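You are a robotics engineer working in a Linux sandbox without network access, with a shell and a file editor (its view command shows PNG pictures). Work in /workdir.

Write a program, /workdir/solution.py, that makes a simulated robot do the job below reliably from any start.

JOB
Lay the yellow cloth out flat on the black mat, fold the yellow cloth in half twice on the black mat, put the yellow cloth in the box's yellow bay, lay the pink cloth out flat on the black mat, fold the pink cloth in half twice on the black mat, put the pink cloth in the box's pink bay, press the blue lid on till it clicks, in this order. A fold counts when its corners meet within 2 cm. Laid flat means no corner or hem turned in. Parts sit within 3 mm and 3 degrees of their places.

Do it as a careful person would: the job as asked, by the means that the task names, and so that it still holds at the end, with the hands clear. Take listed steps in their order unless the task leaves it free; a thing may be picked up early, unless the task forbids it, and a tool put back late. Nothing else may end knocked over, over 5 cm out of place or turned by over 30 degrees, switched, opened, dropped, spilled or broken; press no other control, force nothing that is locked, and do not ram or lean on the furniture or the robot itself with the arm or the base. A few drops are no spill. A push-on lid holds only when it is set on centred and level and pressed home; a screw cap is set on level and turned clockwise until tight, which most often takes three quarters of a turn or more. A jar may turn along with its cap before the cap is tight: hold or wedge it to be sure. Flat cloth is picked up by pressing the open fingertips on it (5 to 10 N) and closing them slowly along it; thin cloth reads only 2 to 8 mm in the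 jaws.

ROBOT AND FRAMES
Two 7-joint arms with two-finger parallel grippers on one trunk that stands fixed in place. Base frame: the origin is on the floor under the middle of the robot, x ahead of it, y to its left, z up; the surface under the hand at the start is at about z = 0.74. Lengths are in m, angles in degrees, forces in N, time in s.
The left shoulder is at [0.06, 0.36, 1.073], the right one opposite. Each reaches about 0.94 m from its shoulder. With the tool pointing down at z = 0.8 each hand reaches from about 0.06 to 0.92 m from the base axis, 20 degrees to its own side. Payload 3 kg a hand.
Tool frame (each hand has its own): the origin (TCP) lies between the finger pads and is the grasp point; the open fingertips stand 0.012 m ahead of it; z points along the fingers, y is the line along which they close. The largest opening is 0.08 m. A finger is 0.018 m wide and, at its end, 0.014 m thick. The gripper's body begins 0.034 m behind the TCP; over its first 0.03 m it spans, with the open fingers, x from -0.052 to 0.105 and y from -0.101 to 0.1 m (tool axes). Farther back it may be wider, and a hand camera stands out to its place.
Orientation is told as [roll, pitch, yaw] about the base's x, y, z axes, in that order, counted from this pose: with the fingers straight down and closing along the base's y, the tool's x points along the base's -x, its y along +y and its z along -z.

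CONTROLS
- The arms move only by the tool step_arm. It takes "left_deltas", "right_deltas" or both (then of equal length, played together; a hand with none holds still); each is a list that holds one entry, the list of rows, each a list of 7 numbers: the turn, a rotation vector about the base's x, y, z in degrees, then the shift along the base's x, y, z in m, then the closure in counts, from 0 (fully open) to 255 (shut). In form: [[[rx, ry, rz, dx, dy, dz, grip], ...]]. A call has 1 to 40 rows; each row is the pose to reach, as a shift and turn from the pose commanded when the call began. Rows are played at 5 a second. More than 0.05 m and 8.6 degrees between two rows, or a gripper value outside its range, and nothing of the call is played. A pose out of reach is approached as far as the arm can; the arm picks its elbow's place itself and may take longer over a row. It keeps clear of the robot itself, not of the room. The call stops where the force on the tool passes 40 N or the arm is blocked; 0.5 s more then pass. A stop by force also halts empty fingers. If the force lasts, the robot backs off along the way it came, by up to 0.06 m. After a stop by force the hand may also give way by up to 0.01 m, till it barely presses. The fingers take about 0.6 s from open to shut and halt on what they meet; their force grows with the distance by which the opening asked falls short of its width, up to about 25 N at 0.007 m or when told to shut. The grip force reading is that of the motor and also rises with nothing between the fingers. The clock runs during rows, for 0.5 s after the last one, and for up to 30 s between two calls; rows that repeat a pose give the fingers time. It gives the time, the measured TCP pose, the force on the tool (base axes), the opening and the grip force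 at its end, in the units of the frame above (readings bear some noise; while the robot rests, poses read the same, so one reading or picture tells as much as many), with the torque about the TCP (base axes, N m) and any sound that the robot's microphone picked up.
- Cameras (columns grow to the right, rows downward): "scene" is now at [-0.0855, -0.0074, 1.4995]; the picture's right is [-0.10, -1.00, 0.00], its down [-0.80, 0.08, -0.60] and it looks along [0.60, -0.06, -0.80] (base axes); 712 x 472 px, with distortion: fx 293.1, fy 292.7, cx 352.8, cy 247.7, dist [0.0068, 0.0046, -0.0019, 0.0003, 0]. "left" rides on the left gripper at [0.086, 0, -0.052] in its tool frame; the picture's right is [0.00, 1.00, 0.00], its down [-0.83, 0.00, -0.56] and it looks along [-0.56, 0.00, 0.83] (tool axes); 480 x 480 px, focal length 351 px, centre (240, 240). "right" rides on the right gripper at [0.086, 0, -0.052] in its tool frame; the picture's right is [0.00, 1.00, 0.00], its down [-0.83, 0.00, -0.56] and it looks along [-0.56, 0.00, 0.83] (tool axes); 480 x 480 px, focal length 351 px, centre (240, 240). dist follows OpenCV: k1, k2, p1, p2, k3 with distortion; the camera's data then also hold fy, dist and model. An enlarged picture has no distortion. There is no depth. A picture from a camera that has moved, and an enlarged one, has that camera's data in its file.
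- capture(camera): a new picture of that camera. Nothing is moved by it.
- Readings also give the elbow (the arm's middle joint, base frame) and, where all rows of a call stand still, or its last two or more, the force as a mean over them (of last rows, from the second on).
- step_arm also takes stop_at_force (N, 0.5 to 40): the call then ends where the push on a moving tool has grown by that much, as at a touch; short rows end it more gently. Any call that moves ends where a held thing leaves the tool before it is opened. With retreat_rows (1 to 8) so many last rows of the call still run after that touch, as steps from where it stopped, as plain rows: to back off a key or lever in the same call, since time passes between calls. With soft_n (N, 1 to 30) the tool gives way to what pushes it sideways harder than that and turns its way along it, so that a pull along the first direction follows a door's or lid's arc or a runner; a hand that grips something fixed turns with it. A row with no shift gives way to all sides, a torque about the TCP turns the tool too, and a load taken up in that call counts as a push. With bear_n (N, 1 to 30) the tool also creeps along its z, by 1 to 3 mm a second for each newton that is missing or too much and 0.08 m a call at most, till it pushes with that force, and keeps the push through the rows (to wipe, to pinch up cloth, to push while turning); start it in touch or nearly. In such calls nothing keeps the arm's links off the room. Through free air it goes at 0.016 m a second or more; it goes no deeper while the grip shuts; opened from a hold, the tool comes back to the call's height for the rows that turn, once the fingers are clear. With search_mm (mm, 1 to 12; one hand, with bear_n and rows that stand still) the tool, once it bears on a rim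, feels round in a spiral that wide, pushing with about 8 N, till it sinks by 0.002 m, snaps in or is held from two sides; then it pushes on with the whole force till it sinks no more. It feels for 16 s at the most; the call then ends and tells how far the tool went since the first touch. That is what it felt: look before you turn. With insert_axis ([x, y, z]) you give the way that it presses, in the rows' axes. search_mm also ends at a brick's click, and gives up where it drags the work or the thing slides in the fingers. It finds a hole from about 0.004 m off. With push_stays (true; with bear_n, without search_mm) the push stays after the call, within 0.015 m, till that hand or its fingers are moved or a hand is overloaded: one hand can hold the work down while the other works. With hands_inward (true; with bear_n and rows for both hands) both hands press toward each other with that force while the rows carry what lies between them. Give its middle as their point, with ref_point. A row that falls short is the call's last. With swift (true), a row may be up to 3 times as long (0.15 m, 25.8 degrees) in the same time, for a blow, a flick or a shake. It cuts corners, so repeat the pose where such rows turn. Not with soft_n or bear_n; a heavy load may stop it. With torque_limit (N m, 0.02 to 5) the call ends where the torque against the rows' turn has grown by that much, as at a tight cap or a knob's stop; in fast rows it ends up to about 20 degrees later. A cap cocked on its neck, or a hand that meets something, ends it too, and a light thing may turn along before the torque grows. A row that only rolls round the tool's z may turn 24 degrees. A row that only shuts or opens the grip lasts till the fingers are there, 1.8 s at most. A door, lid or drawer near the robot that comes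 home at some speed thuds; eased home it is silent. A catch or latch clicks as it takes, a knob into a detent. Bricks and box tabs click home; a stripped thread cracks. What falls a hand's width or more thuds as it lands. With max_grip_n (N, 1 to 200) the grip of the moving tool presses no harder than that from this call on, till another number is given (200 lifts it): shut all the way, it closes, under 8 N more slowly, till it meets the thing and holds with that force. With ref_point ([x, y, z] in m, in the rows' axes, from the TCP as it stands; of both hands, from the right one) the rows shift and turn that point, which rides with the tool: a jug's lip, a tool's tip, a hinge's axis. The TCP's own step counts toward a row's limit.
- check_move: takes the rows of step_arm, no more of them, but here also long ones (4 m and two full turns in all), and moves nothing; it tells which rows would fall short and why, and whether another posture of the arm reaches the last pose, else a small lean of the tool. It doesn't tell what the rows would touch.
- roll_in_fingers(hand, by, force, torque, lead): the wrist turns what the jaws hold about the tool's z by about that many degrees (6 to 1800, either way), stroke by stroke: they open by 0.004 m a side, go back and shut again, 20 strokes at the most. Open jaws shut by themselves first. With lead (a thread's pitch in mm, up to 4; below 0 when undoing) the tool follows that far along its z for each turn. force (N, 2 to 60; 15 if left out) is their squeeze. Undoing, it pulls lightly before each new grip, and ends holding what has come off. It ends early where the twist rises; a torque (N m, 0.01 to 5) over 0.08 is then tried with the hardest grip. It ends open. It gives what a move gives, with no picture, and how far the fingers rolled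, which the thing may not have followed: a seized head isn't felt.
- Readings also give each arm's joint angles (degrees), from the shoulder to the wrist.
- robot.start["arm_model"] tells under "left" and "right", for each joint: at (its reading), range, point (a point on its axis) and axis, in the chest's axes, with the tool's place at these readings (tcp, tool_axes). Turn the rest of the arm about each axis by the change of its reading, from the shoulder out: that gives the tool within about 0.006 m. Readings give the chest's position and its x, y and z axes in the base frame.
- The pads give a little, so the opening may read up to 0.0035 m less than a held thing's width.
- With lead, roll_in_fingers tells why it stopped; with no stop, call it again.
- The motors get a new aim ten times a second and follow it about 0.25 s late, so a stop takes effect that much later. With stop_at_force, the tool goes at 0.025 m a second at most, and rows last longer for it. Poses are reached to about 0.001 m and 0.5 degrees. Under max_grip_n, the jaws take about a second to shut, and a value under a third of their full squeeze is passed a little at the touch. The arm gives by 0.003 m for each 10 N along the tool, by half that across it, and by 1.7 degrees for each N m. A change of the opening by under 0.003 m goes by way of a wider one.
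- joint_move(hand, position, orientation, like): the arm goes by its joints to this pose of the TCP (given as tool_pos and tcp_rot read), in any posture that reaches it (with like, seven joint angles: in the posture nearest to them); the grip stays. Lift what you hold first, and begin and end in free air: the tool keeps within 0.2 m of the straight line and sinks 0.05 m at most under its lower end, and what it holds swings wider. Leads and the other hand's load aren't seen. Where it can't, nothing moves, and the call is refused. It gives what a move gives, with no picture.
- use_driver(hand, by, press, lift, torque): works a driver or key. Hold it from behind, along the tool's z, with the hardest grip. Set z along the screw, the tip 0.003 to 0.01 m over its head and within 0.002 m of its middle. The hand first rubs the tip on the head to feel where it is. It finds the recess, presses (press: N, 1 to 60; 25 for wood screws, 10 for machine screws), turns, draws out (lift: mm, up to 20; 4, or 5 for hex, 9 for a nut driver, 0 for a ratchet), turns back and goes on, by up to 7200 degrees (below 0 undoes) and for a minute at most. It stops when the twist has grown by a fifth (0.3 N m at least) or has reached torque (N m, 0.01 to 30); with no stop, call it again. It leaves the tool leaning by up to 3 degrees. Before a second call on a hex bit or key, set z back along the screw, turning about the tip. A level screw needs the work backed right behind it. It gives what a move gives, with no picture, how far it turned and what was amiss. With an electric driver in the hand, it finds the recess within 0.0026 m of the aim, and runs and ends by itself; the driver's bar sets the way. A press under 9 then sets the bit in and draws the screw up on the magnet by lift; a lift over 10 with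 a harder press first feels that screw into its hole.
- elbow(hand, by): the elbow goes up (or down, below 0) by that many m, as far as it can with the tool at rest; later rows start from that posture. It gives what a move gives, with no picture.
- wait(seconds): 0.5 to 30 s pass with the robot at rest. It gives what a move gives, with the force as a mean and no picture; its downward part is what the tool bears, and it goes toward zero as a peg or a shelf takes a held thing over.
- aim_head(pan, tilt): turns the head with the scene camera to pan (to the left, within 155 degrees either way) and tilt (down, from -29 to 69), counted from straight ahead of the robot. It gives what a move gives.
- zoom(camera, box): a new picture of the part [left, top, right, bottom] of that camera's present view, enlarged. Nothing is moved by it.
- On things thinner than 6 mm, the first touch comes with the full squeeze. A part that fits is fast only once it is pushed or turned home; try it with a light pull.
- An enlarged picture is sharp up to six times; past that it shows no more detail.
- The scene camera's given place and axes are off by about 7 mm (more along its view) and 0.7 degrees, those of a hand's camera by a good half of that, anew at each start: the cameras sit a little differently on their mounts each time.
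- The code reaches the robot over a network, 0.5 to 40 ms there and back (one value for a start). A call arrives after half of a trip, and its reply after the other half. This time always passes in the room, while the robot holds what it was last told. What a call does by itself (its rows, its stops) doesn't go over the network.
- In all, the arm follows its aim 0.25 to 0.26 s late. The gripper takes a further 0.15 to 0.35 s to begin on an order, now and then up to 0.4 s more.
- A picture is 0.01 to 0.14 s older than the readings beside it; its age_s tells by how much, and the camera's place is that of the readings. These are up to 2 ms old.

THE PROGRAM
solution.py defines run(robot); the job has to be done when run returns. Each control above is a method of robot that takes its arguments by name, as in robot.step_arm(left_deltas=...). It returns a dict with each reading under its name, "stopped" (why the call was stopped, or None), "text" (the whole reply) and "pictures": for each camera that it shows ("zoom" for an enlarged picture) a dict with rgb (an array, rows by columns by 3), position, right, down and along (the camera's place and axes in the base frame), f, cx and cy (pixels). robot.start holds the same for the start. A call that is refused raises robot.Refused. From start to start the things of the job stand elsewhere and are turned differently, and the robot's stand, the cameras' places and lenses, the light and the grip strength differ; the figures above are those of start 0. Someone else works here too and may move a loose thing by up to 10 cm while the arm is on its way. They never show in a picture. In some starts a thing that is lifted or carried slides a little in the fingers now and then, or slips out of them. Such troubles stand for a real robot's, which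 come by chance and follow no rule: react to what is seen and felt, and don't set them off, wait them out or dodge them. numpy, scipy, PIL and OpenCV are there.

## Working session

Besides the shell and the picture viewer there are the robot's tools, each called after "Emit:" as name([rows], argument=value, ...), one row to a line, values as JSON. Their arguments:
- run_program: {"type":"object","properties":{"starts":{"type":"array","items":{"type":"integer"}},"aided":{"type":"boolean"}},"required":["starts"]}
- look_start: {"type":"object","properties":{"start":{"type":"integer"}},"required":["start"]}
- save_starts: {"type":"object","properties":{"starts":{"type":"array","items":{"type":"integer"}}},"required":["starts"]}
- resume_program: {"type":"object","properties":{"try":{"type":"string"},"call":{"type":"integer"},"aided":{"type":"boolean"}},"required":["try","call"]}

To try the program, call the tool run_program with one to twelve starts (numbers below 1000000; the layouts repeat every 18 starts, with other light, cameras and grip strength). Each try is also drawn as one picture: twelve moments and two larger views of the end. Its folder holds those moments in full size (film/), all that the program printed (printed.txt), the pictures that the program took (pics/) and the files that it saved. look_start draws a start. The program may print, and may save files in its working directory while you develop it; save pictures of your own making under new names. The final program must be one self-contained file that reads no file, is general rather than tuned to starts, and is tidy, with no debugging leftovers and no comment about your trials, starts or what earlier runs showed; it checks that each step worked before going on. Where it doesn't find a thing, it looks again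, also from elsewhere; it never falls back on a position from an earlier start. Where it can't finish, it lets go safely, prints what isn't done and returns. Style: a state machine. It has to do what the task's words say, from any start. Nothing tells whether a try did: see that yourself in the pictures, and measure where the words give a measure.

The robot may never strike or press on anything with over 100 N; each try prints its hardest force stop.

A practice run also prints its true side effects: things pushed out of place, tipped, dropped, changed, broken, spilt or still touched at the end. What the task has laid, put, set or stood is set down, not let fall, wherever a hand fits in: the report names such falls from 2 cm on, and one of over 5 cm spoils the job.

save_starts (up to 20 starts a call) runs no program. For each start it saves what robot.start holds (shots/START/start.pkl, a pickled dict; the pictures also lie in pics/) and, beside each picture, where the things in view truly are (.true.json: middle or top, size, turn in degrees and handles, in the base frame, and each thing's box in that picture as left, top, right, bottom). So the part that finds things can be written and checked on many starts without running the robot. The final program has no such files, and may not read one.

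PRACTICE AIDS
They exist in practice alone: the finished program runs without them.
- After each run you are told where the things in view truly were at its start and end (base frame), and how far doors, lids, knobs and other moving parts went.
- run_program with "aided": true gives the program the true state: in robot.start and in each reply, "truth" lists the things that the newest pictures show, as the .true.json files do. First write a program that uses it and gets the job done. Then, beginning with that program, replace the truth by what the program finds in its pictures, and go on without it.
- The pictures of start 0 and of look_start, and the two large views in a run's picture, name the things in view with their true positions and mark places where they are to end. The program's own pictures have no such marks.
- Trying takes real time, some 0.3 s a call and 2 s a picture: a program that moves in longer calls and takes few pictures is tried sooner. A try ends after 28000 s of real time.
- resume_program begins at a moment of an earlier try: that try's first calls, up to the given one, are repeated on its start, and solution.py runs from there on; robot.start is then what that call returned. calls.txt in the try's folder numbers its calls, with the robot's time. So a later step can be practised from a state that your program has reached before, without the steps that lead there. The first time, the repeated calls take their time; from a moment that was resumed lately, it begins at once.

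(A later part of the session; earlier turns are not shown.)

View /workdir/dev/m.png

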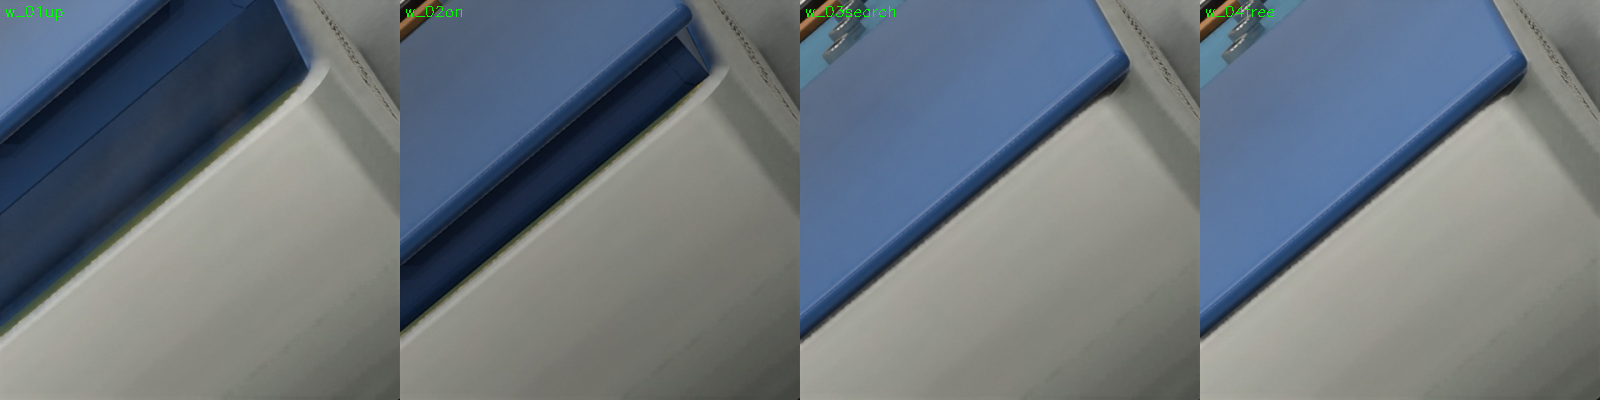

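```bash
cd /workdir/dev; ls -la; cat mk.sh; wc -l p*.py x*.py; cat p1_core.py
```

```text
total 6476
drwxr-xr-x 3 agent agent    4096 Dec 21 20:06 .
drwxr-xr-x 8 agent agent    4096 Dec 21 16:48 ..
-rw-r--r-- 1 agent agent     385 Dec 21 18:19 e20.py
-rw-r--r-- 1 agent agent    1132 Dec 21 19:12 e24.py
-rw-r--r-- 1 agent agent     477 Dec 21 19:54 e25.py
-rw-r--r-- 1 agent agent    1082 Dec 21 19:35 e26.py
-rw-r--r-- 1 agent agent     248 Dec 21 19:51 e27.py
-rw-r--r-- 1 agent agent    2028 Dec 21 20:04 e28.py
-rw-r--r-- 1 agent agent    1363 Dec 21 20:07 e29.py
-rwxr-xr-x 1 agent agent     254 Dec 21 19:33 last.sh
-rw-r--r-- 1 agent agent   62210 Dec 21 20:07 lib.py
-rw-r--r-- 1 agent agent     720 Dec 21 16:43 load.py
-rwxr-xr-x 1 agent agent     281 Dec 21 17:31 log.sh
-rw-r--r-- 1 agent agent  578614 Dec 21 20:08 m.png
-rw-r--r-- 1 agent agent  891054 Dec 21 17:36 m0.png
-rw-r--r-- 1 agent agent 2486515 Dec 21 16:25 m1.png
-rw-r--r-- 1 agent agent 2430045 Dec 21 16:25 m2.png
-rwxr-xr-x 1 agent agent     330 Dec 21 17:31 mk.sh
-rw-r--r-- 1 agent agent     767 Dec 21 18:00 mont.py
drwxr-xr-x 2 agent agent    4096 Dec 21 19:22 old
-rw-r--r-- 1 agent agent    1959 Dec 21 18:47 p0_dev.py
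-rw-r--r-- 1 agent agent   20257 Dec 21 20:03 p1_core.py
-rw-r--r-- 1 agent agent   12682 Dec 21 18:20 p2_cloth.py
-rw-r--r-- 1 agent agent    4227 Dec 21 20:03 p3_box.py
-rw-r--r-- 1 agent agent   11178 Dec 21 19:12 p4_plan.py
-rw-r--r-- 1 agent agent   10434 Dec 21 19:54 p5_hands.py
-rw-r--r-- 1 agent agent    1473 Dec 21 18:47 p9_draw.py
-rw-r--r-- 1 agent agent     444 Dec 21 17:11 t7.py
-rw-r--r-- 1 agent agent     612 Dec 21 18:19 t8.py
-rw-r--r-- 1 agent agent    6257 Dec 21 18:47 x1.py
-rw-r--r-- 1 agent agent    3719 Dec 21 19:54 x2.py
-rw-r--r-- 1 agent agent    1665 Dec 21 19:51 x3.py
-rw-r--r-- 1 agent agent     886 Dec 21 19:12 xt.py
#!/bin/bash
cd /workdir/dev
cat $(ls p[1-7]_*.py) p0_dev.py p9_draw.py > lib.py
if [ -n "$1" ]; then cat lib.py "$@" > ../solution.py; else cat lib.py p8_run.py > ../solution.py; fi
echo '
_run = run
def run(robot):
    try: _run(robot)
    finally: print(" " * 2500 + ".")' >> ../solution.py
python3 -m py_compile ../solution.py
   29 p0_dev.py
  473 p1_core.py
  246 p2_cloth.py
   88 p3_box.py
  225 p4_plan.py
  212 p5_hands.py
   22 p9_draw.py
  115 x1.py
   65 x2.py
   30 x3.py
   15 xt.py
 1520 total
"""Flatten, fold and box two cloths with a two-armed robot, then press the lid on."""
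import copy
import functools
import itertools
import math

import cv2
import numpy as np
from scipy import ndimage, optimize
from scipy.spatial.transform import Rotation

HANDS = ("left", "right")
SIDE = {"left": 1.0, "right": -1.0}
SHOULDER = {"left": np.array([0.06, 0.36, 1.073]), "right": np.array([0.06, -0.36, 1.073])}
TOOL_DOWN = np.diag([-1.0, 1.0, -1.0])
CAMERA_PLACE = np.array([0.086, 0.0, -0.052])
CAMERA_LEAN = math.atan2(0.56, 0.83)
TIP = 0.012
OPEN = 0.08
TABLE_Z = 0.74
MAT_Z = 0.742
MAT_SIZE = 0.33
CLOTH_SIZE = 0.258
BOX_SIZE = (0.35, 0.176)
RIM_Z = 0.78
FLOOR_Z = 0.744


# ---------------------------------------------------------------- geometry

def unit(v):
    v = np.asarray(v, float)
    return v / max(np.linalg.norm(v), 1e-12)


def dist(a, b):
    return float(np.linalg.norm(np.asarray(a, float) - np.asarray(b, float)))


def perp(v):
    return np.array([-v[1], v[0]])


def cross(a, b):
    return a[..., 0] * b[..., 1] - a[..., 1] * b[..., 0]


def heading(v):
    return math.degrees(math.atan2(v[1], v[0]))


def direction(degrees):
    return np.array([math.cos(math.radians(degrees)), math.sin(math.radians(degrees))])


def wrap(angle, period=360.0, about=0.0):
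    """The angle, shifted by whole periods to lie nearest to `about`."""
    return (angle - about + period / 2) % period - period / 2 + about


def pose(xy, z, yaw=0.0, pitch=0.0, roll=0.0):
    """A tool pose as x, y, z, roll, pitch, yaw."""
    return np.array([xy[0], xy[1], z, roll, pitch, yaw], float)


def tool_axes(p):
    return Rotation.from_euler("xyz", p[3:], degrees=True).as_matrix() @ TOOL_DOWN


def aimed(eye, target, yaw=0.0):
    """The tool pose that puts the hand camera at `eye`, looking at `target`."""
    d = Rotation.from_euler("z", -yaw, degrees=True).apply(unit(np.subtract(target, eye)))
    roll = math.asin(np.clip(d[1] / math.cos(CAMERA_LEAN), -1, 1))
    pitch = math.atan2(math.tan(CAMERA_LEAN), math.cos(roll)) - math.atan2(d[0], -d[2])
    p = pose(eye, eye[2], yaw, math.degrees(pitch), math.degrees(roll))
    p[:3] -= tool_axes(p) @ CAMERA_PLACE
    return p


def stretch_of_arm(hand, p):
    """Distance from the shoulder to the wrist at a tool pose; the arm is straight at 0.719 m."""
    z = tool_axes(p)[:, 2]
    flange = p[:3] - 0.207 * z
    back = SHOULDER[hand] - flange
    return dist(flange + 0.088 * unit(back - z * (back @ z)), SHOULDER[hand])


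# ---------------------------------------------------------------- arms

class Mishap(Exception):
    """A step did not go as planned."""


class Arms:
    """Both arms, driven through absolute tool poses."""

    def __init__(self, robot):
        self.robot = robot
        self.reply = robot.start
        self.aim = {h: np.zeros(6) for h in HANDS}
        self.gap = {}
        for h in HANDS:
            self.aim[h] = self.measured(h)
            self.gap[h] = OPEN if self.width(h) > 0.07 else 0.0

    def measured(self, hand):
        p = np.array([*self.reply[hand + "_tool_pos"], *self.reply[hand + "_tcp_rot"]], float)
        p[5] = wrap(p[5], about=self.aim[hand][5])
        return p

    def force(self, hand):
        return np.array(self.reply[hand + "_contact_force"], float)

    def width(self, hand):
        return self.reply[hand + "_grip_width"]

    def _deltas(self, hand, poses, gaps):
        start = self.aim[hand]
        undo = tool_axes(start).T
        rows = []
        for p, gap in zip(poses, gaps):
            turn = Rotation.from_matrix(tool_axes(p) @ undo).as_rotvec(degrees=True)
            closure = int(round(255 * (1 - np.clip(gap / OPEN, 0, 1))))
            rows.append([*map(float, turn), *map(float, p[:3] - start[:3]), closure])
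        return [rows]

    def play(self, rows, gaps=None, **options):
        """Play equally long lists of poses; False if the robot stopped short."""
        count = len(next(iter(rows.values())))
        gaps = {h: (gaps or {}).get(h, [self.gap[h]] * count) for h in rows}
        first = 0
        while first < count:
            last = first + 1
            while (last < min(count, first + 40)
                   and all(abs(rows[h][last][5] - self.aim[h][5]) < 160 for h in rows)):
                last += 1
            deltas = {h + "_deltas": self._deltas(h, rows[h][first:last], gaps[h][first:last]) for h in rows}
            self.reply = self.robot.step_arm(**deltas, **options)
            stopped = bool(self.reply["stopped"])
            trace("step", self, options)  # DEV
            for h in rows:
                self.aim[h] = np.array(rows[h][last - 1], float)
                self.gap[h] = gaps[h][last - 1]
                found = self.measured(h)
                astray = dist(found[:3], self.aim[h][:3]) > 0.012 or np.abs(found - self.aim[h])[3:].max() > 4
                if stopped or astray or "bear_n" in options or "out of reach" in self.reply["text"]:
                    stopped |= astray and "out of reach" in self.reply["text"]
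                    self.aim[h] = found
            if stopped:
                return False
            first = last
        return True

    def rows_through(self, ways, step, turn):
        """Rows that lead the hands, in step with each other, through their way points."""
        rows = {h: [] for h in ways}
        at = {h: self.aim[h] for h in ways}
        for goals in zip(*ways.values()):
            goals = dict(zip(ways, goals))
            count = max(max(dist(goals[h][:3], at[h][:3]) / step, dist(goals[h][3:], at[h][3:]) / turn)
                        for h in ways)
            count = max(1, math.ceil(count))
            for h in ways:
                rows[h] += [at[h] + (goals[h] - at[h]) * (i + 1) / count for i in range(count)]
            at = goals
        return rows

    def move(self, ways, step=0.045, turn=8.0, rest=0, **options):
        ways = {h: np.atleast_2d(w) for h, w in ways.items()}
        rows = self.rows_through(ways, step, turn)
        return self.play({h: r + [r[-1]] * rest for h, r in rows.items()}, **options)

    def go(self, ways, **options):
        """A move that has to reach its end."""
        if not self.move(ways, **options):
            raise Mishap(self.reply["stopped"] or "a pose was out of reach")

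    def travel(self, ways, rest=0):
        """A quick move through free air."""
        self.go(ways, step=0.085, turn=16.0, rest=rest, swift=True)

    def shifted(self, hand, dx=0.0, dy=0.0, dz=0.0):
        return self.aim[hand] + [dx, dy, dz, 0, 0, 0]

    def set_gap(self, gaps, **options):
        return self.play({h: [self.aim[h]] for h in gaps}, {h: [g] for h, g in gaps.items()}, **options)


# ---------------------------------------------------------------- cameras

class View:
    """A picture together with its camera, corrected by the mount's calibrated error."""

    def __init__(self, camera, picture, error):
        self.camera = camera
        self.rgb = np.ascontiguousarray(picture["rgb"], np.uint8)
        self.focal = np.array([picture["f"], picture.get("fy", picture["f"])], float)
        self.centre = np.array([picture["cx"], picture["cy"]], float) - 0.5
        self.lens = np.array(picture.get("dist", np.zeros(5)), float)
        self.given_eye = np.array(picture["position"], float)
        self.given_axes = np.column_stack([picture["right"], picture["down"], picture["along"]])
        self.correct(error)

    def correct(self, error):
        self.eye = self.given_eye + self.given_axes @ error[:3]
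        self.axes = self.given_axes @ Rotation.from_rotvec(error[3:]).as_matrix()

    def pixels(self, points):
        local = (np.asarray(points, float) - self.eye) @ self.axes
        depth = np.maximum(local[..., 2], 1e-6)
        x, y = local[..., 0] / depth, local[..., 1] / depth
        if self.lens.any():
            k1, k2, p1, p2, k3 = self.lens
            r2 = np.minimum(x * x + y * y, 4.0)
            k = 1 + r2 * (k1 + r2 * (k2 + r2 * k3))
            x, y = (x * k + 2 * p1 * x * y + p2 * (r2 + 2 * x * x),
                    y * k + p1 * (r2 + 2 * y * y) + 2 * p2 * x * y)
        return np.stack([x, y], -1) * self.focal + self.centre

    def on_plane(self, pixels, z):
        """Where the rays through these pixels meet the level plane at height z."""
        flat = (np.asarray(pixels, float).reshape(-1, 2) - self.centre) / self.focal
        if self.lens.any():
            flat = cv2.undistortPoints(flat[:, None], np.eye(3), self.lens)[:, 0]
        rays = np.column_stack([flat, np.ones(len(flat))]) @ self.axes.T
        return self.eye[:2] + rays[:, :2] * ((z - self.eye[2]) / rays[:, 2:])

    def sample(self, xy, z):
        """The colours seen at an array of points on the level plane at height z."""
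        points = np.concatenate([xy, np.broadcast_to(z, xy.shape[:-1])[..., None]], -1)
        where = self.pixels(points).astype(np.float32)
        return cv2.remap(self.rgb, where[..., 0], where[..., 1], cv2.INTER_LINEAR)

    def from_above(self, grid, z, image=None):
        """The picture (or an image of its size) redrawn on a map of the level plane at height z."""
        image = self.rgb if image is None else image
        if self.lens.any():
            where = self.pixels(with_height(grid.points, z)).astype(np.float32)
            return cv2.remap(image, where[..., 0], where[..., 1], cv2.INTER_LINEAR)
        to_world = np.column_stack([[0, -grid.cell, 0], [-grid.cell, 0, 0], [*grid.origin, z] - self.eye])
        lens = np.array([[self.focal[0], 0, self.centre[0]], [0, self.focal[1], self.centre[1]], [0, 0, 1]])
        return cv2.warpPerspective(image, lens @ self.axes.T @ to_world, (grid.size, grid.size),
                                   flags=cv2.INTER_LINEAR | cv2.WARP_INVERSE_MAP)

    def raised(self, xy, z_from, z_to):
        """Points seen on one level plane, moved along their rays to another."""
        return self.eye[:2] + (xy - self.eye[:2]) * (self.eye[2] - z_to) / (self.eye[2] - z_from)


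class Grid:
    """A square map of the table: rows run toward the robot, columns to its right."""

    def __init__(self, centre, half, cell):
        self.cell = cell
        self.size = int(round(2 * half / cell))
        self.origin = np.asarray(centre[:2], float) + (self.size - 1) * cell / 2

    def points(self):
        return self.xy(np.stack(np.meshgrid(np.arange(self.size), np.arange(self.size)), -1))

    def cells(self, mask):
        return self.xy(np.argwhere(mask)[:, ::-1])

    def xy(self, pixels):
        return self.origin - np.asarray(pixels, float)[..., ::-1] * self.cell

    def pixels(self, xy):
        return ((self.origin - np.asarray(xy, float)) / self.cell)[..., ::-1]

    def read(self, image, xy):
        at = np.clip(np.round(self.pixels(xy)).astype(int), 0, self.size - 1)
        return image[at[..., 1], at[..., 0]]

    def fill(self, polygon):
        image = np.zeros((self.size, self.size), np.uint8)
        cv2.fillPoly(image, [np.round(self.pixels(polygon) * 8).astype(np.int32)], 1, shift=3)
        return image > 0


class Eyes:
    """The three cameras and what is known of their mounting errors."""

    def __init__(self, robot):
        self.robot = robot
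        self.error = {camera: np.zeros(6) for camera in ("scene", *HANDS)}

    def capture(self, camera):
        picture = self.robot.capture(camera=camera)["pictures"][camera]
        return View(camera, picture, self.error[camera])

    def zoom(self, camera, box):
        picture = self.robot.zoom(camera=camera, box=[float(b) for b in box])["pictures"]["zoom"]
        return View(camera, picture, self.error[camera])

    def zoom_on(self, whole, points):
        """An enlarged picture of the part of the view `whole` that holds these points."""
        height, width = whole.rgb.shape[:2]
        pixels = whole.pixels(points)
        low, high = pixels.min(0), pixels.max(0)
        scale = float(np.clip(max((high - low) / [width, height]), 1 / 6, 1.0))
        size = np.array([width, height]) * scale
        corner = np.clip((low + high - size) / 2, 0, [width, height] - size)
        return self.zoom(whole.camera, [*corner, *(corner + size)])

    def sharpen(self, whole, mask, factor=3):
        """A hand camera's view at a finer scale, pieced together from enlargements of the masked part."""
        fine = copy.copy(whole)
        fine.rgb = cv2.resize(whole.rgb, None, fx=factor, fy=factor, interpolation=cv2.INTER_CUBIC)
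        fine.focal, fine.centre = whole.focal * factor, (whole.centre + 0.5) * factor - 0.5
        size = len(mask) // factor
        wanted = cv2.dilate(mask.astype(np.uint8), disc(4)) > 0
        starts = []
        for used in (np.flatnonzero(wanted.any(0)), np.flatnonzero(wanted.any(1))):
            low, span = used[0], used[-1] + 1 - used[0]
            count = math.ceil(span / size)
            row = low + (span - count * size) // 2 + size * np.arange(count)
            starts.append(np.clip(row, 0, len(mask) - size))
        for left, top in itertools.product(*starts):
            if mask[top:top + size, left:left + size].any():
                tile = self.zoom(whole.camera, [left, top, left + size, top + size])
                target = fine.rgb[top * factor:(top + size) * factor, left * factor:(left + size) * factor]
                piece = cv2.resize(tile.rgb, target.shape[1::-1]).astype(np.float32)
                target[:] = np.clip(piece * (target.mean((0, 1)) / piece.mean((0, 1))), 0, 255)
        return fine


class Rectangle:
    """A level rectangle: its middle, the heading of its first axis and its two side lengths."""

    def __init__(self, centre, yaw, size):
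        self.centre = np.array(centre, float)
        self.yaw = float(yaw)
        self.size = np.array(size, float)

    @property
    def axes(self):
        return np.array([direction(self.yaw), direction(self.yaw + 90)])

    def at(self, local):
        return self.centre + np.asarray(local, float) @ self.axes

    def local(self, xy):
        return (np.asarray(xy, float) - self.centre) @ self.axes.T

    def corners(self, grow=0.0):
        return self.at(np.array([[1, 1], [-1, 1], [-1, -1], [1, -1]]) * (self.size / 2 + grow))

    def outside(self, xy):
        """How far points lie outside (below 0: inside) the rectangle."""
        return (np.abs(self.local(xy)) - self.size / 2).max(-1)

    @staticmethod
    def around(points, yaw_near=0.0):
        """The smallest rectangle round the points, its first axis within 45 degrees of yaw_near."""
        angle = cv2.minAreaRect((np.asarray(points) * 1000).astype(np.float32))[2]
        box = Rectangle((0, 0), wrap(angle, 90, yaw_near), (0, 0))
        local = box.local(points)
        low, high = local.min(0), local.max(0)
        return Rectangle(box.at((low + high) / 2), box.yaw, high - low)


def with_height(xy, z):
    xy = np.asarray(xy, float)
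    return np.concatenate([xy, np.full(xy.shape[:-1] + (1,), z)], -1)


def disc(radius):
    return cv2.getStructuringElement(cv2.MORPH_ELLIPSE, (2 * radius + 1, 2 * radius + 1))


def opened(mask, radius):
    return cv2.morphologyEx(mask.astype(np.uint8), cv2.MORPH_OPEN, disc(radius)) > 0


def closed(mask, radius):
    return cv2.morphologyEx(mask.astype(np.uint8), cv2.MORPH_CLOSE, disc(radius)) > 0


def blobs(mask, least=1):
    """The connected parts of a mask with at least so many pixels, the largest first."""
    count, labels, stats, _ = cv2.connectedComponentsWithStats(mask.astype(np.uint8))
    order = sorted(range(1, count), key=lambda i: -stats[i, cv2.CC_STAT_AREA])
    return [labels == i for i in order if stats[i, cv2.CC_STAT_AREA] >= least]


def colour_mask(rgb, colour, fullness=1.0):
    hsv = cv2.cvtColor(cv2.GaussianBlur(rgb, (3, 3), 0), cv2.COLOR_RGB2HSV).astype(int)
    hue, saturation, value = hsv[..., 0] * 2, hsv[..., 1], hsv[..., 2]
    if colour == "yellow":
        return (hue > 32) & (hue < 72) & (saturation > 115 * fullness) & (value > 35)
    return ((hue > 310) | (hue < 12)) & (saturation > 62 * fullness) & (value > 45)


# ---------------------------------------------------------------- the mat and the calibration

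def find_mat(view):
    """The dark square on the table, or None."""
    grid = Grid((0.6, 0.0), 0.55, 0.003)
    rgb = view.from_above(grid, MAT_Z)
    value = rgb.max(2).astype(float)
    side = int(MAT_SIZE / grid.cell)
    inner = ndimage.uniform_filter(value, int(side * 0.85))
    rough = np.sqrt(np.maximum(ndimage.uniform_filter(value ** 2, int(side * 0.85)) - inner ** 2, 0))
    ring = (ndimage.uniform_filter(value, side + 16) * (side + 16) ** 2
            - ndimage.uniform_filter(value, side) * side ** 2) / ((side + 16) ** 2 - side ** 2)
    score = (ring - inner - rough) / (ring + 20)
    row, column = np.unravel_index(np.argmax(score), score.shape)
    dark = opened(closed(value < (inner[row, column] + ring[row, column]) / 2, 1), 4)
    for blob in blobs(dark, side * side // 2):
        if blob[row, column]:
            mat = Rectangle.around(grid.points[blob])
            if np.abs(mat.size - MAT_SIZE).max() < 0.03:
                return Rectangle(mat.centre, mat.yaw, (MAT_SIZE, MAT_SIZE))
    return None


def border_line_pixels(view, line, reach):
    """Pixels on the light line printed along the mat's edge, with the side that each belongs to."""
    found, sides = [], []
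    offsets = np.arange(-reach, reach, 0.00025)
    along = np.linspace(-0.9, 0.9, 25) * line.size[0] / 2
    dark = np.percentile(view.sample(Grid(line.centre, 0.14, 0.01).points, MAT_Z).min(2), 25)
    for side in range(4):
        out = direction(line.yaw + 90 * side)
        points = (line.centre + out * (line.size[0] / 2 + offsets)[None, :, None]
                  + perp(out) * along[:, None, None])
        profiles = np.mean([view.sample(points + perp(out) * s, MAT_Z).astype(float).min(2)
                            for s in (-0.002, 0.0, 0.002)], 0)
        profiles = ndimage.gaussian_filter1d(profiles, 2.0, axis=1)
        flanks = np.maximum(profiles[:, :-32], profiles[:, 32:])
        ridge = (profiles[:, 16:-16] - flanks) * (flanks < 1.3 * dark + 10)
        for profile, strength, row in zip(profiles, ridge, points):
            k = int(np.argmax(strength)) + 16
            ground = max(profile[k - 16], profile[k + 16])
            if strength.max() > 0.25 * ground + 6:
                weight = np.maximum(profile[k - 12:k + 13] - (profile[k] + ground) / 2, 0)
                found.append(weight @ row[k - 12:k + 13] / weight.sum())
                sides.append(side)
    return view.pixels(with_height(np.reshape(found, (-1, 2)), MAT_Z)), np.array(sides, int)


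def calibrate(eyes, views, mat):
    """Fit the cameras' mounting errors and the mat's place to its printed line in several views."""
    cameras = list(eyes.error)
    spread = np.concatenate([[0.007] * 3 + [0.012] * 3 if c == "scene" else [0.004] * 3 + [0.007] * 3
                             for c in cameras])

    def unpack(x):
        for view in views:
            k = 4 + 6 * cameras.index(view.camera)
            view.correct(x[k:k + 6])
        return Rectangle(x[:2], math.degrees(x[2]), (x[3], x[3]))

    def misfit(x, seen):
        line = unpack(x)
        outward = np.array([direction(line.yaw + 90 * side) for side in range(4)])
        parts = [(((view.on_plane(pixels, MAT_Z) - line.centre) * outward[sides]).sum(1) - x[3] / 2) / 0.001
                 for view, (pixels, sides) in zip(views, seen) if len(sides)]
        return np.concatenate(parts + [x[4:] / spread])

    x = np.concatenate([mat.centre, [math.radians(mat.yaw), MAT_SIZE - 0.02], *eyes.error.values()])
    for reach in (0.055, 0.010):
        line = unpack(x)
        seen = [border_line_pixels(view, line, reach) for view in views]
        if sum(len(sides) for _, sides in seen) < 40 * len(views):
            return None
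        x = optimize.least_squares(misfit, x, args=(seen,), loss="soft_l1", x_scale=0.001).x
    trace("calib", x, misfit(x, seen), [len(s) for _, s in seen])  # DEV
    line = unpack(x)
    for i, camera in enumerate(cameras):
        eyes.error[camera] = x[4 + 6 * i:10 + 6 * i]
    return Rectangle(line.centre, line.yaw, (MAT_SIZE, MAT_SIZE))
```

```bash
cd /workdir/dev; cat p2_cloth.py p3_box.py
```

```text
# ---------------------------------------------------------------- seeing a cloth

WEAVE_PERIOD = 0.0033
PINCH_GAP = 0.044
STRADDLE_GAP = 0.056


def cloth_mask(view, colour, cell):
    """The cloth in a picture whose pixels are `cell` wide; thin marks of its colour are left out."""
    mask = colour_mask(view.rgb, colour)
    cores = blobs(opened(mask, max(2, round(0.011 / cell))))
    if not cores:
        return None
    chroma = np.ptp(cv2.GaussianBlur(view.rgb, (3, 3), 0), axis=2)
    reach = max(2, round(0.002 / cell))
    rim = cv2.erode(mask.astype(np.uint8), disc(reach)) == 0
    mask &= ~(rim & (chroma < 0.45 * cv2.dilate(chroma, disc(reach))))
    return max(blobs(opened(mask, 1), cores[0].sum() // 2) or cores, key=lambda blob: (blob & cores[0]).sum())


def outline(mask, grid, spacing=0.001):
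    """The mask's outer edge as evenly spaced points, anticlockwise seen from above."""
    edge = max(cv2.findContours(mask.astype(np.uint8), cv2.RETR_EXTERNAL, cv2.CHAIN_APPROX_NONE)[0], key=len)
    points = ndimage.gaussian_filter1d(grid.xy(edge[:, 0]), 1.0, axis=0, mode="wrap")
    if cross(points, np.roll(points, -1, 0)).sum() < 0:
        points = points[::-1]
    points = np.vstack([points, points[:1]])
    length = np.concatenate([[0], np.cumsum(np.linalg.norm(np.diff(points, axis=0), axis=1))])
    at = np.arange(0, length[-1], spacing)
    return np.column_stack([np.interp(at, length, points[:, k]) for k in range(2)])


def inner_angles(points, arm):
    """The angle inside an anticlockwise outline at each point, between chords `arm` points long."""
    ahead, behind = np.roll(points, -arm, 0) - points, np.roll(points, arm, 0) - points
    return np.degrees(np.arctan2(cross(ahead, behind), (ahead * behind).sum(1))) % 360


def fit_line(points):
    """Middle, direction (from first to last point) and scatter of the best line through the points."""
    middle = points.mean(0)
    _, spread, axes = np.linalg.svd(points - middle, full_matrices=False)
    return middle, axes[0] * np.sign(axes[0] @ (points[-1] - points[0])), spread[1] / math.sqrt(len(points))


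def weave_field(grey, core, cell):
    """The threads' direction at every second pixel of a map, as a complex number of four times its heading."""
    mean = cv2.GaussianBlur(grey * core, (0, 0), 3) / (cv2.GaussianBlur(core, (0, 0), 3) + 1e-6)
    fine = np.clip(grey - mean, -0.06, 0.06) * core
    x = np.arange(-16, 17) * cell
    bell = np.exp(-0.5 * (x / 0.003) ** 2)
    total, moment = 1e-12, 0.0
    for angle in np.radians(np.arange(0, 180, 15)):
        down, right = (bell * np.exp(2j * np.pi * x * c / WEAVE_PERIOD) for c in (np.cos(angle), np.sin(angle)))
        rr, ii, ri, ir = (cv2.sepFilter2D(fine, -1, a, b)[::2, ::2] for a, b in (
            (right.real, down.real), (right.imag, down.imag), (right.real, down.imag), (right.imag, down.real)))
        power = cv2.GaussianBlur((rr - ii) ** 2 + (ri + ir) ** 2, (0, 0), 3) ** 2
        total, moment = total + power, moment - power * np.exp(4j * angle)
    return moment / total


class Rim:
    """The cloth's outline in one view. Hems run with the weave and stay bright; folds are shaded."""

    HEIGHT = 0.005

    def __init__(self, view, mask, grid):
        z = MAT_Z + self.HEIGHT
        self.view = view
        self.inside = view.from_above(grid, z, mask) > 127
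        self.grey = np.log(view.from_above(grid, z).astype(np.float32).sum(2) + 10)
        self.depth = cv2.distanceTransform(self.inside.astype(np.uint8), cv2.DIST_L2, 3) * grid.cell
        self.field = weave_field(self.grey, (self.depth > 0.0013).astype(np.float32), grid.cell)
        self.points = outline(self.inside, grid)
        self.sharpness = inner_angles(self.points, 5)
        tangent = np.roll(self.points, -6, 0) - np.roll(self.points, 6, 0)
        self.course = np.arctan2(tangent[:, 1], tangent[:, 0])
        inward = np.column_stack([-np.sin(self.course), np.cos(self.course)])
        at = np.clip(grid.pixels(self.points + 0.005 * inward), 0, grid.size - 1).astype(int) // 2
        self.weave = self.field[at[:, 1], at[:, 0]]
        deep, shallow = (np.mean([grid.read(self.grey, self.points + d * inward) for d in depths], 0)
                         for depths in ((0.006, 0.007, 0.008, 0.009), (0.0013, 0.0018, 0.0023)))
        self.shade = np.clip((ndimage.gaussian_filter1d(deep - shallow, 3, mode="wrap") - 0.02) / 0.08, 0, 1)

    def index_of(self, tip):
        seen = self.view.raised(tip.xy, MAT_Z + tip.height, MAT_Z + self.HEIGHT)
        return int(np.argmin(np.linalg.norm(self.points - seen, axis=1) * 12000 + self.sharpness))

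    def agreement(self, part, course):
        """1 where the weave runs along the course, -1 where it runs on the bias."""
        return float((self.weave[part] * np.exp(-4j * course)).real.mean())

    def corner_signs(self, tip):
        """Angle and bluntness of a tip, and the lesser agreement and greater shade of its two edges."""
        k = self.index_of(tip)
        arms = [(k + sense * np.arange(26)) % len(self.points) for sense in (1, -1)]
        ahead, behind = (heading(fit_line(self.points[arm[2:]])[1]) for arm in arms)
        (first, u, _), (second, v, _) = (fit_line(self.points[arm[3:13]]) for arm in arms)
        bluntness = 0.005
        if abs(cross(u, v)) > 0.2:
            meeting = first + u * cross(second - first, v) / cross(u, v)
            bluntness = min(np.linalg.norm(self.points - meeting, axis=1).min(), bluntness)
        agreement = min(self.agreement(arm[6:], math.radians(c)) for arm, c in zip(arms, (ahead, behind)))
        return (behind - ahead) % 360, bluntness, agreement, max(self.shade[arm[9:]].mean() for arm in arms)

    def edge_signs(self, a, b):
        """Length, agreement with the weave, shade and bulge of the outline from tip a anticlockwise to tip b."""
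        first, last = self.index_of(a), self.index_of(b)
        part = (first + np.arange(max((last - first) % len(self.points), 40))) % len(self.points)
        chord = unit(b.xy - a.xy)
        bulge = np.abs(cross(chord, self.points[part] - self.points[first])).max()
        length = np.linalg.norm(np.diff(self.points[np.append(part[::20], last)], axis=0), axis=1).sum()
        part = part[15:-15]
        return (length, self.agreement(part, math.radians(heading(chord))), self.agreement(part, self.course[part]),
                self.shade[part].mean(), bulge)


class Tip:
    """A point where the cloth's outline juts out: a real corner, or merely the end of a fold."""

    def __init__(self, xy, height):
        self.xy, self.height = xy, height
        self.out = None
        self.belief = 0.0


class Grip:
    """A place to pinch: the fingertips either press on the cloth or stand on both sides of it."""

    def __init__(self, xy, yaw=0.0, cost=0.0, pressed=True):
        self.xy, self.yaw, self.cost, self.pressed = xy, yaw, cost, pressed
        self.gap = PINCH_GAP if pressed else STRADDLE_GAP


class Sight:
    """A cloth as two views from different places show it."""

    def __init__(self, views, colour):
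        self.views, self.colour = views, colour
        self.masks, seen = [], []
        for view in views:
            mask = cloth_mask(view, colour, (view.eye[2] - MAT_Z) / view.focal[0])
            self.masks.append(mask.astype(np.uint8) * 255)
            seen.append(view.on_plane(np.argwhere(mask)[::50, ::-1], MAT_Z))
        low, high = np.vstack(seen).min(0), np.vstack(seen).max(0)
        self.grid = Grid((low + high) / 2, min(max(high - low) / 2, 0.35) + 0.02, 0.0005)
        self.cover = np.any([self.slice(self.grid, h) for h in (0.001, 0.004, 0.008, 0.012, 0.017, 0.023)], 0)
        self.footprint = self.slice(self.grid, 0.002)
        self.area = self.footprint.sum() * self.grid.cell ** 2
        self.cells = self.grid.cells(self.cover)[::7]
        self.centre = self.cells.mean(0)

    def slice(self, grid, height):
        """Where both views allow cloth at this height over the mat."""
        first, second = (v.from_above(grid, MAT_Z + height, m) > 127 for v, m in zip(self.views, self.masks))
        return first & second

    def locate(self, view, xy):
        """The tip that one view shows at xy, at the height where it best fits the other view."""
        heights = np.arange(0.0, 0.05, 0.0007)
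        places = [view.raised(xy, MAT_Z + Rim.HEIGHT, MAT_Z + height) for height in heights]
        misfits = []
        for place, height in zip(places, heights):
            grid = Grid(place, 0.007, 0.0005)
            first, second = (v.from_above(grid, MAT_Z + height, m) for v, m in zip(self.views, self.masks))
            misfits.append(cv2.absdiff(first, second).mean() / 255 + 0.5 * height)
        best = int(np.argmin(misfits))
        return Tip(places[best], heights[best])

    def rims(self):
        return [Rim(view, mask, self.grid) for view, mask in zip(self.views, self.masks)]

    def tips(self):
        found = []
        for rim in self.rims:
            fine = (rim.sharpness + inner_angles(rim.points, 14)) / 2
            for angles, apart in ((fine, 0.015), (inner_angles(rim.points, 30), 0.03)):
                peaks = (angles == ndimage.minimum_filter1d(angles, 21, mode="wrap")) & (angles < 150)
                found += [(apart, angles[k], rim.view, rim.points[k]) for k in np.flatnonzero(peaks)]
        tips = []
        for apart, _, view, xy in sorted(found, key=lambda f: f[:2]):
            tip = self.locate(view, xy)
            near = self.cells[np.linalg.norm(self.cells - tip.xy, axis=1) < 0.03]
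            if len(near) and all(dist(tip.xy, other.xy) > apart for other in tips):
                tip.out = unit(tip.xy - near.mean(0))
                tip.belief = corner_belief(*np.mean([rim.corner_signs(tip) for rim in self.rims], 0))
                tips.append(tip)
        return tips

    def grip_at(self, tip, yaw):
        """The best place near a tip for a hand with this yaw, or None."""
        along, across = np.meshgrid(*[np.arange(-100, 101) * 0.001] * 2)
        points = tip.xy + along[..., None] * direction(yaw) + across[..., None] * direction(yaw + 90)
        cloth = self.grid.read(self.cover, points).astype(np.float32)
        reach = np.hypot(along, across)

        def under_fingers(gap, grow):
            share = cv2.blur(cloth, (19 + 2 * grow, 15 + 2 * grow))
            return [np.roll(share, sense * round(gap * 500 + 7), 0) for sense in (1, -1)]

        support = np.minimum(*under_fingers(PINCH_GAP, 0))
        pressing = np.where(support > 0.55, reach / 0.03 + 0.4 - 1.2 * np.minimum(support, 0.75), 9.0)
        between = cv2.blur(cloth, (19, round(STRADDLE_GAP * 1000))) * STRADDLE_GAP
        free = (np.maximum(*under_fingers(STRADDLE_GAP, 2)) < 0.01) & (between > 0.009)
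        offset = np.linalg.norm(points - tip.xy + 0.02 * tip.out, axis=2)
        straddling = np.where(free, 0.6 + offset / 0.012 + abs(cross(direction(yaw), tip.out)), 9.0)
        costs = np.minimum(pressing, straddling)
        best = np.unravel_index(np.argmin(costs), costs.shape)
        if costs[best] > 1.6:
            return None
        return Grip(points[best], yaw, float(costs[best]), bool(pressing[best] <= straddling[best]))

    def rectangle(self):
        return Rectangle.around(self.edge)

    def edge(self):
        return outline(self.footprint, self.grid)

    def corners(self):
        """The tips nearest to the corners of the enclosing rectangle, anticlockwise from the far left."""
        return [min(self.tips, key=lambda tip: dist(tip.xy, c)) for c in self.rectangle.corners()]

    def edges(self):
        """Pairs of tips, anticlockwise, each with how much it looks like a whole hem."""
        for a, b in itertools.permutations(self.tips, 2):
            if 0.11 < dist(a.xy, b.xy) < 0.3:
                signs = np.mean([rim.edge_signs(a, b) for rim in self.rims], 0)
                yield hem_belief(*signs) * (0.6 + 0.4 * a.belief) * (0.6 + 0.4 * b.belief), a, b


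def corner_belief(angle, bluntness, agreement, shade):
    score = 0.5 - max(abs(angle - 90) - 8, 0) / 12 - (bluntness - 0.001) / 0.0007 + 2.5 * agreement - 2.0 * shade
    return 1 / (1 + math.exp(-score))


def hem_belief(length, along_chord, along_rim, shade, bulge):
    return float(np.interp(length, [0.10, 0.15, 0.23, 0.275, 0.32], [0.2, 0.55, 1.0, 1.0, 0.0])
                 * np.interp(0.6 * along_chord + 0.4 * along_rim, [-0.5, 0.0, 0.8], [0.0, 0.3, 1.0])
                 * (1 - 0.5 * shade) * np.interp(bulge, [0.02, 0.07], [1.0, 0.0]))


# ---------------------------------------------------------------- seeing the box and the lid

BAY_PLACE = {"yellow": -0.0875, "pink": 0.0875}
BAY_SIZE = 0.167
FRAME_SIZE = 0.146
PLATE_TOP = 0.012


def bay_of(box, colour):
    return Rectangle(box.at([BAY_PLACE[colour], 0.0]), box.yaw, (BAY_SIZE, BAY_SIZE))


def spot_box(view):
    """Roughly where the yellow and the pink frame on the box's floor are, or None."""
    grid, stencil = Grid((0.55, -0.15), 0.55, 0.004), Grid((0, 0), 0.202, 0.004)
    rgb = view.from_above(grid, FLOOR_Z)
    masks = {colour: colour_mask(rgb, colour, 0.6).astype(np.float32) for colour in BAY_PLACE}
    best, found = 0.25, None
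    for yaw in range(-180, 180, 5):
        scores = []
        for colour, mask in masks.items():
            beyond = bay_of(Rectangle((0, 0), yaw, BOX_SIZE), colour).outside(stencil.points) + (BAY_SIZE - FRAME_SIZE) / 2
            frame, wall = (beyond < 0) & (beyond > -0.014), (beyond > 0.004) & (beyond < 0.02)
            scores.append(cv2.filter2D(mask, -1, (frame / frame.sum() - wall / wall.sum()).astype(np.float32)))
        score = np.sqrt(np.prod(np.maximum(scores, 0), 0))
        if score.max() > best:
            best, found = score.max(), Rectangle(grid.cells(score == score.max())[0], yaw, BOX_SIZE)
    trace("spot", float(best))  # DEV
    return found


def spot_lid(view):
    """Roughly where the deep blue lid lies, or None."""
    grid = Grid((0.55, -0.25), 0.55, 0.003)
    hsv = cv2.cvtColor(cv2.GaussianBlur(view.from_above(grid, TABLE_Z + 0.025), (5, 5), 0), cv2.COLOR_RGB2HSV_FULL)
    hue = hsv[..., 0] * 360.0 / 256
    for least in (210, 207, 213, 204, 216, 200, 220):
        for blob in blobs(opened(closed((hue > least) & (hue < 245) & (hsv[..., 1] > 100), 1), 5), 4500):
            lid = Rectangle.around(grid.cells(blob))
            if lid.size[0] < lid.size[1]:
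                lid = Rectangle(lid.centre, wrap(lid.yaw + 90, 180), lid.size[::-1])
            if np.abs(lid.size - BOX_SIZE).max() < 0.04:
                return Rectangle(lid.centre, lid.yaw, BOX_SIZE)
    return None


def bright_line(profiles):
    grey = ndimage.gaussian_filter1d(np.log(profiles.sum(2) + 10), 3.0, axis=1)
    return grey - np.maximum(np.roll(grey, 16, 1), np.roll(grey, -16, 1))


def end_of_blue(profiles):
    blueness = np.log(profiles[..., 2] + 10) - np.log(profiles[..., :2].mean(2) + 10)
    return -8 * ndimage.gaussian_filter1d(blueness, 3.0, axis=1, order=1)


def fit_outline(view, guess, z, strength, reaches):
    """The rectangle at height z on whose sides `strength` peaks, or None if too little of it shows."""
    shape = guess
    for reach in reaches:
        offsets = np.arange(-reach - 0.005, reach + 0.005, 0.00025)
        points, sides = [], []
        for side in range(4):
            out = direction(shape.yaw + 90 * side)
            along = np.linspace(-0.44, 0.44, 24) * shape.size[1 - side % 2]
            rows = (shape.centre + out * (shape.size[side % 2] / 2 + offsets)[None, :, None]
                    + perp(out) * along[:, None, None])
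            profiles = np.mean([view.sample(rows + perp(out) * s, z) for s in (-0.002, 0.0, 0.002)], 0)
            for row, peaks in zip(rows[:, 20:-20], strength(profiles)[:, 20:-20]):
                if peaks.max() > 0.02:
                    points.append(row[np.argmax(peaks)])
                    sides.append(side)
        points, sides = np.reshape(points, (-1, 2)), np.array(sides, int)

        def misfit(x):
            local = Rectangle(x[:2], math.degrees(x[2]), x[3:]).local(points)[np.arange(len(sides)), sides % 2]
            return np.concatenate([np.where(sides < 2, local, -local) - x[3 + sides % 2] / 2,
                                   (x[3:] - guess.size) / 10]) / 0.0005

        x = np.array([*shape.centre, math.radians(shape.yaw), *shape.size])
        for loss in ("soft_l1", "cauchy"):
            x = optimize.least_squares(misfit, x, loss=loss, x_scale=0.001).x
        shape = Rectangle(x[:2], math.degrees(x[2]), x[3:])
    fitting = np.bincount(sides[np.abs(misfit(x)[:-2]) < 2], minlength=4)
    trace("outline", shape.centre, shape.yaw, shape.size, fitting)  # DEV
    return shape if fitting.min() >= 6 else None
```

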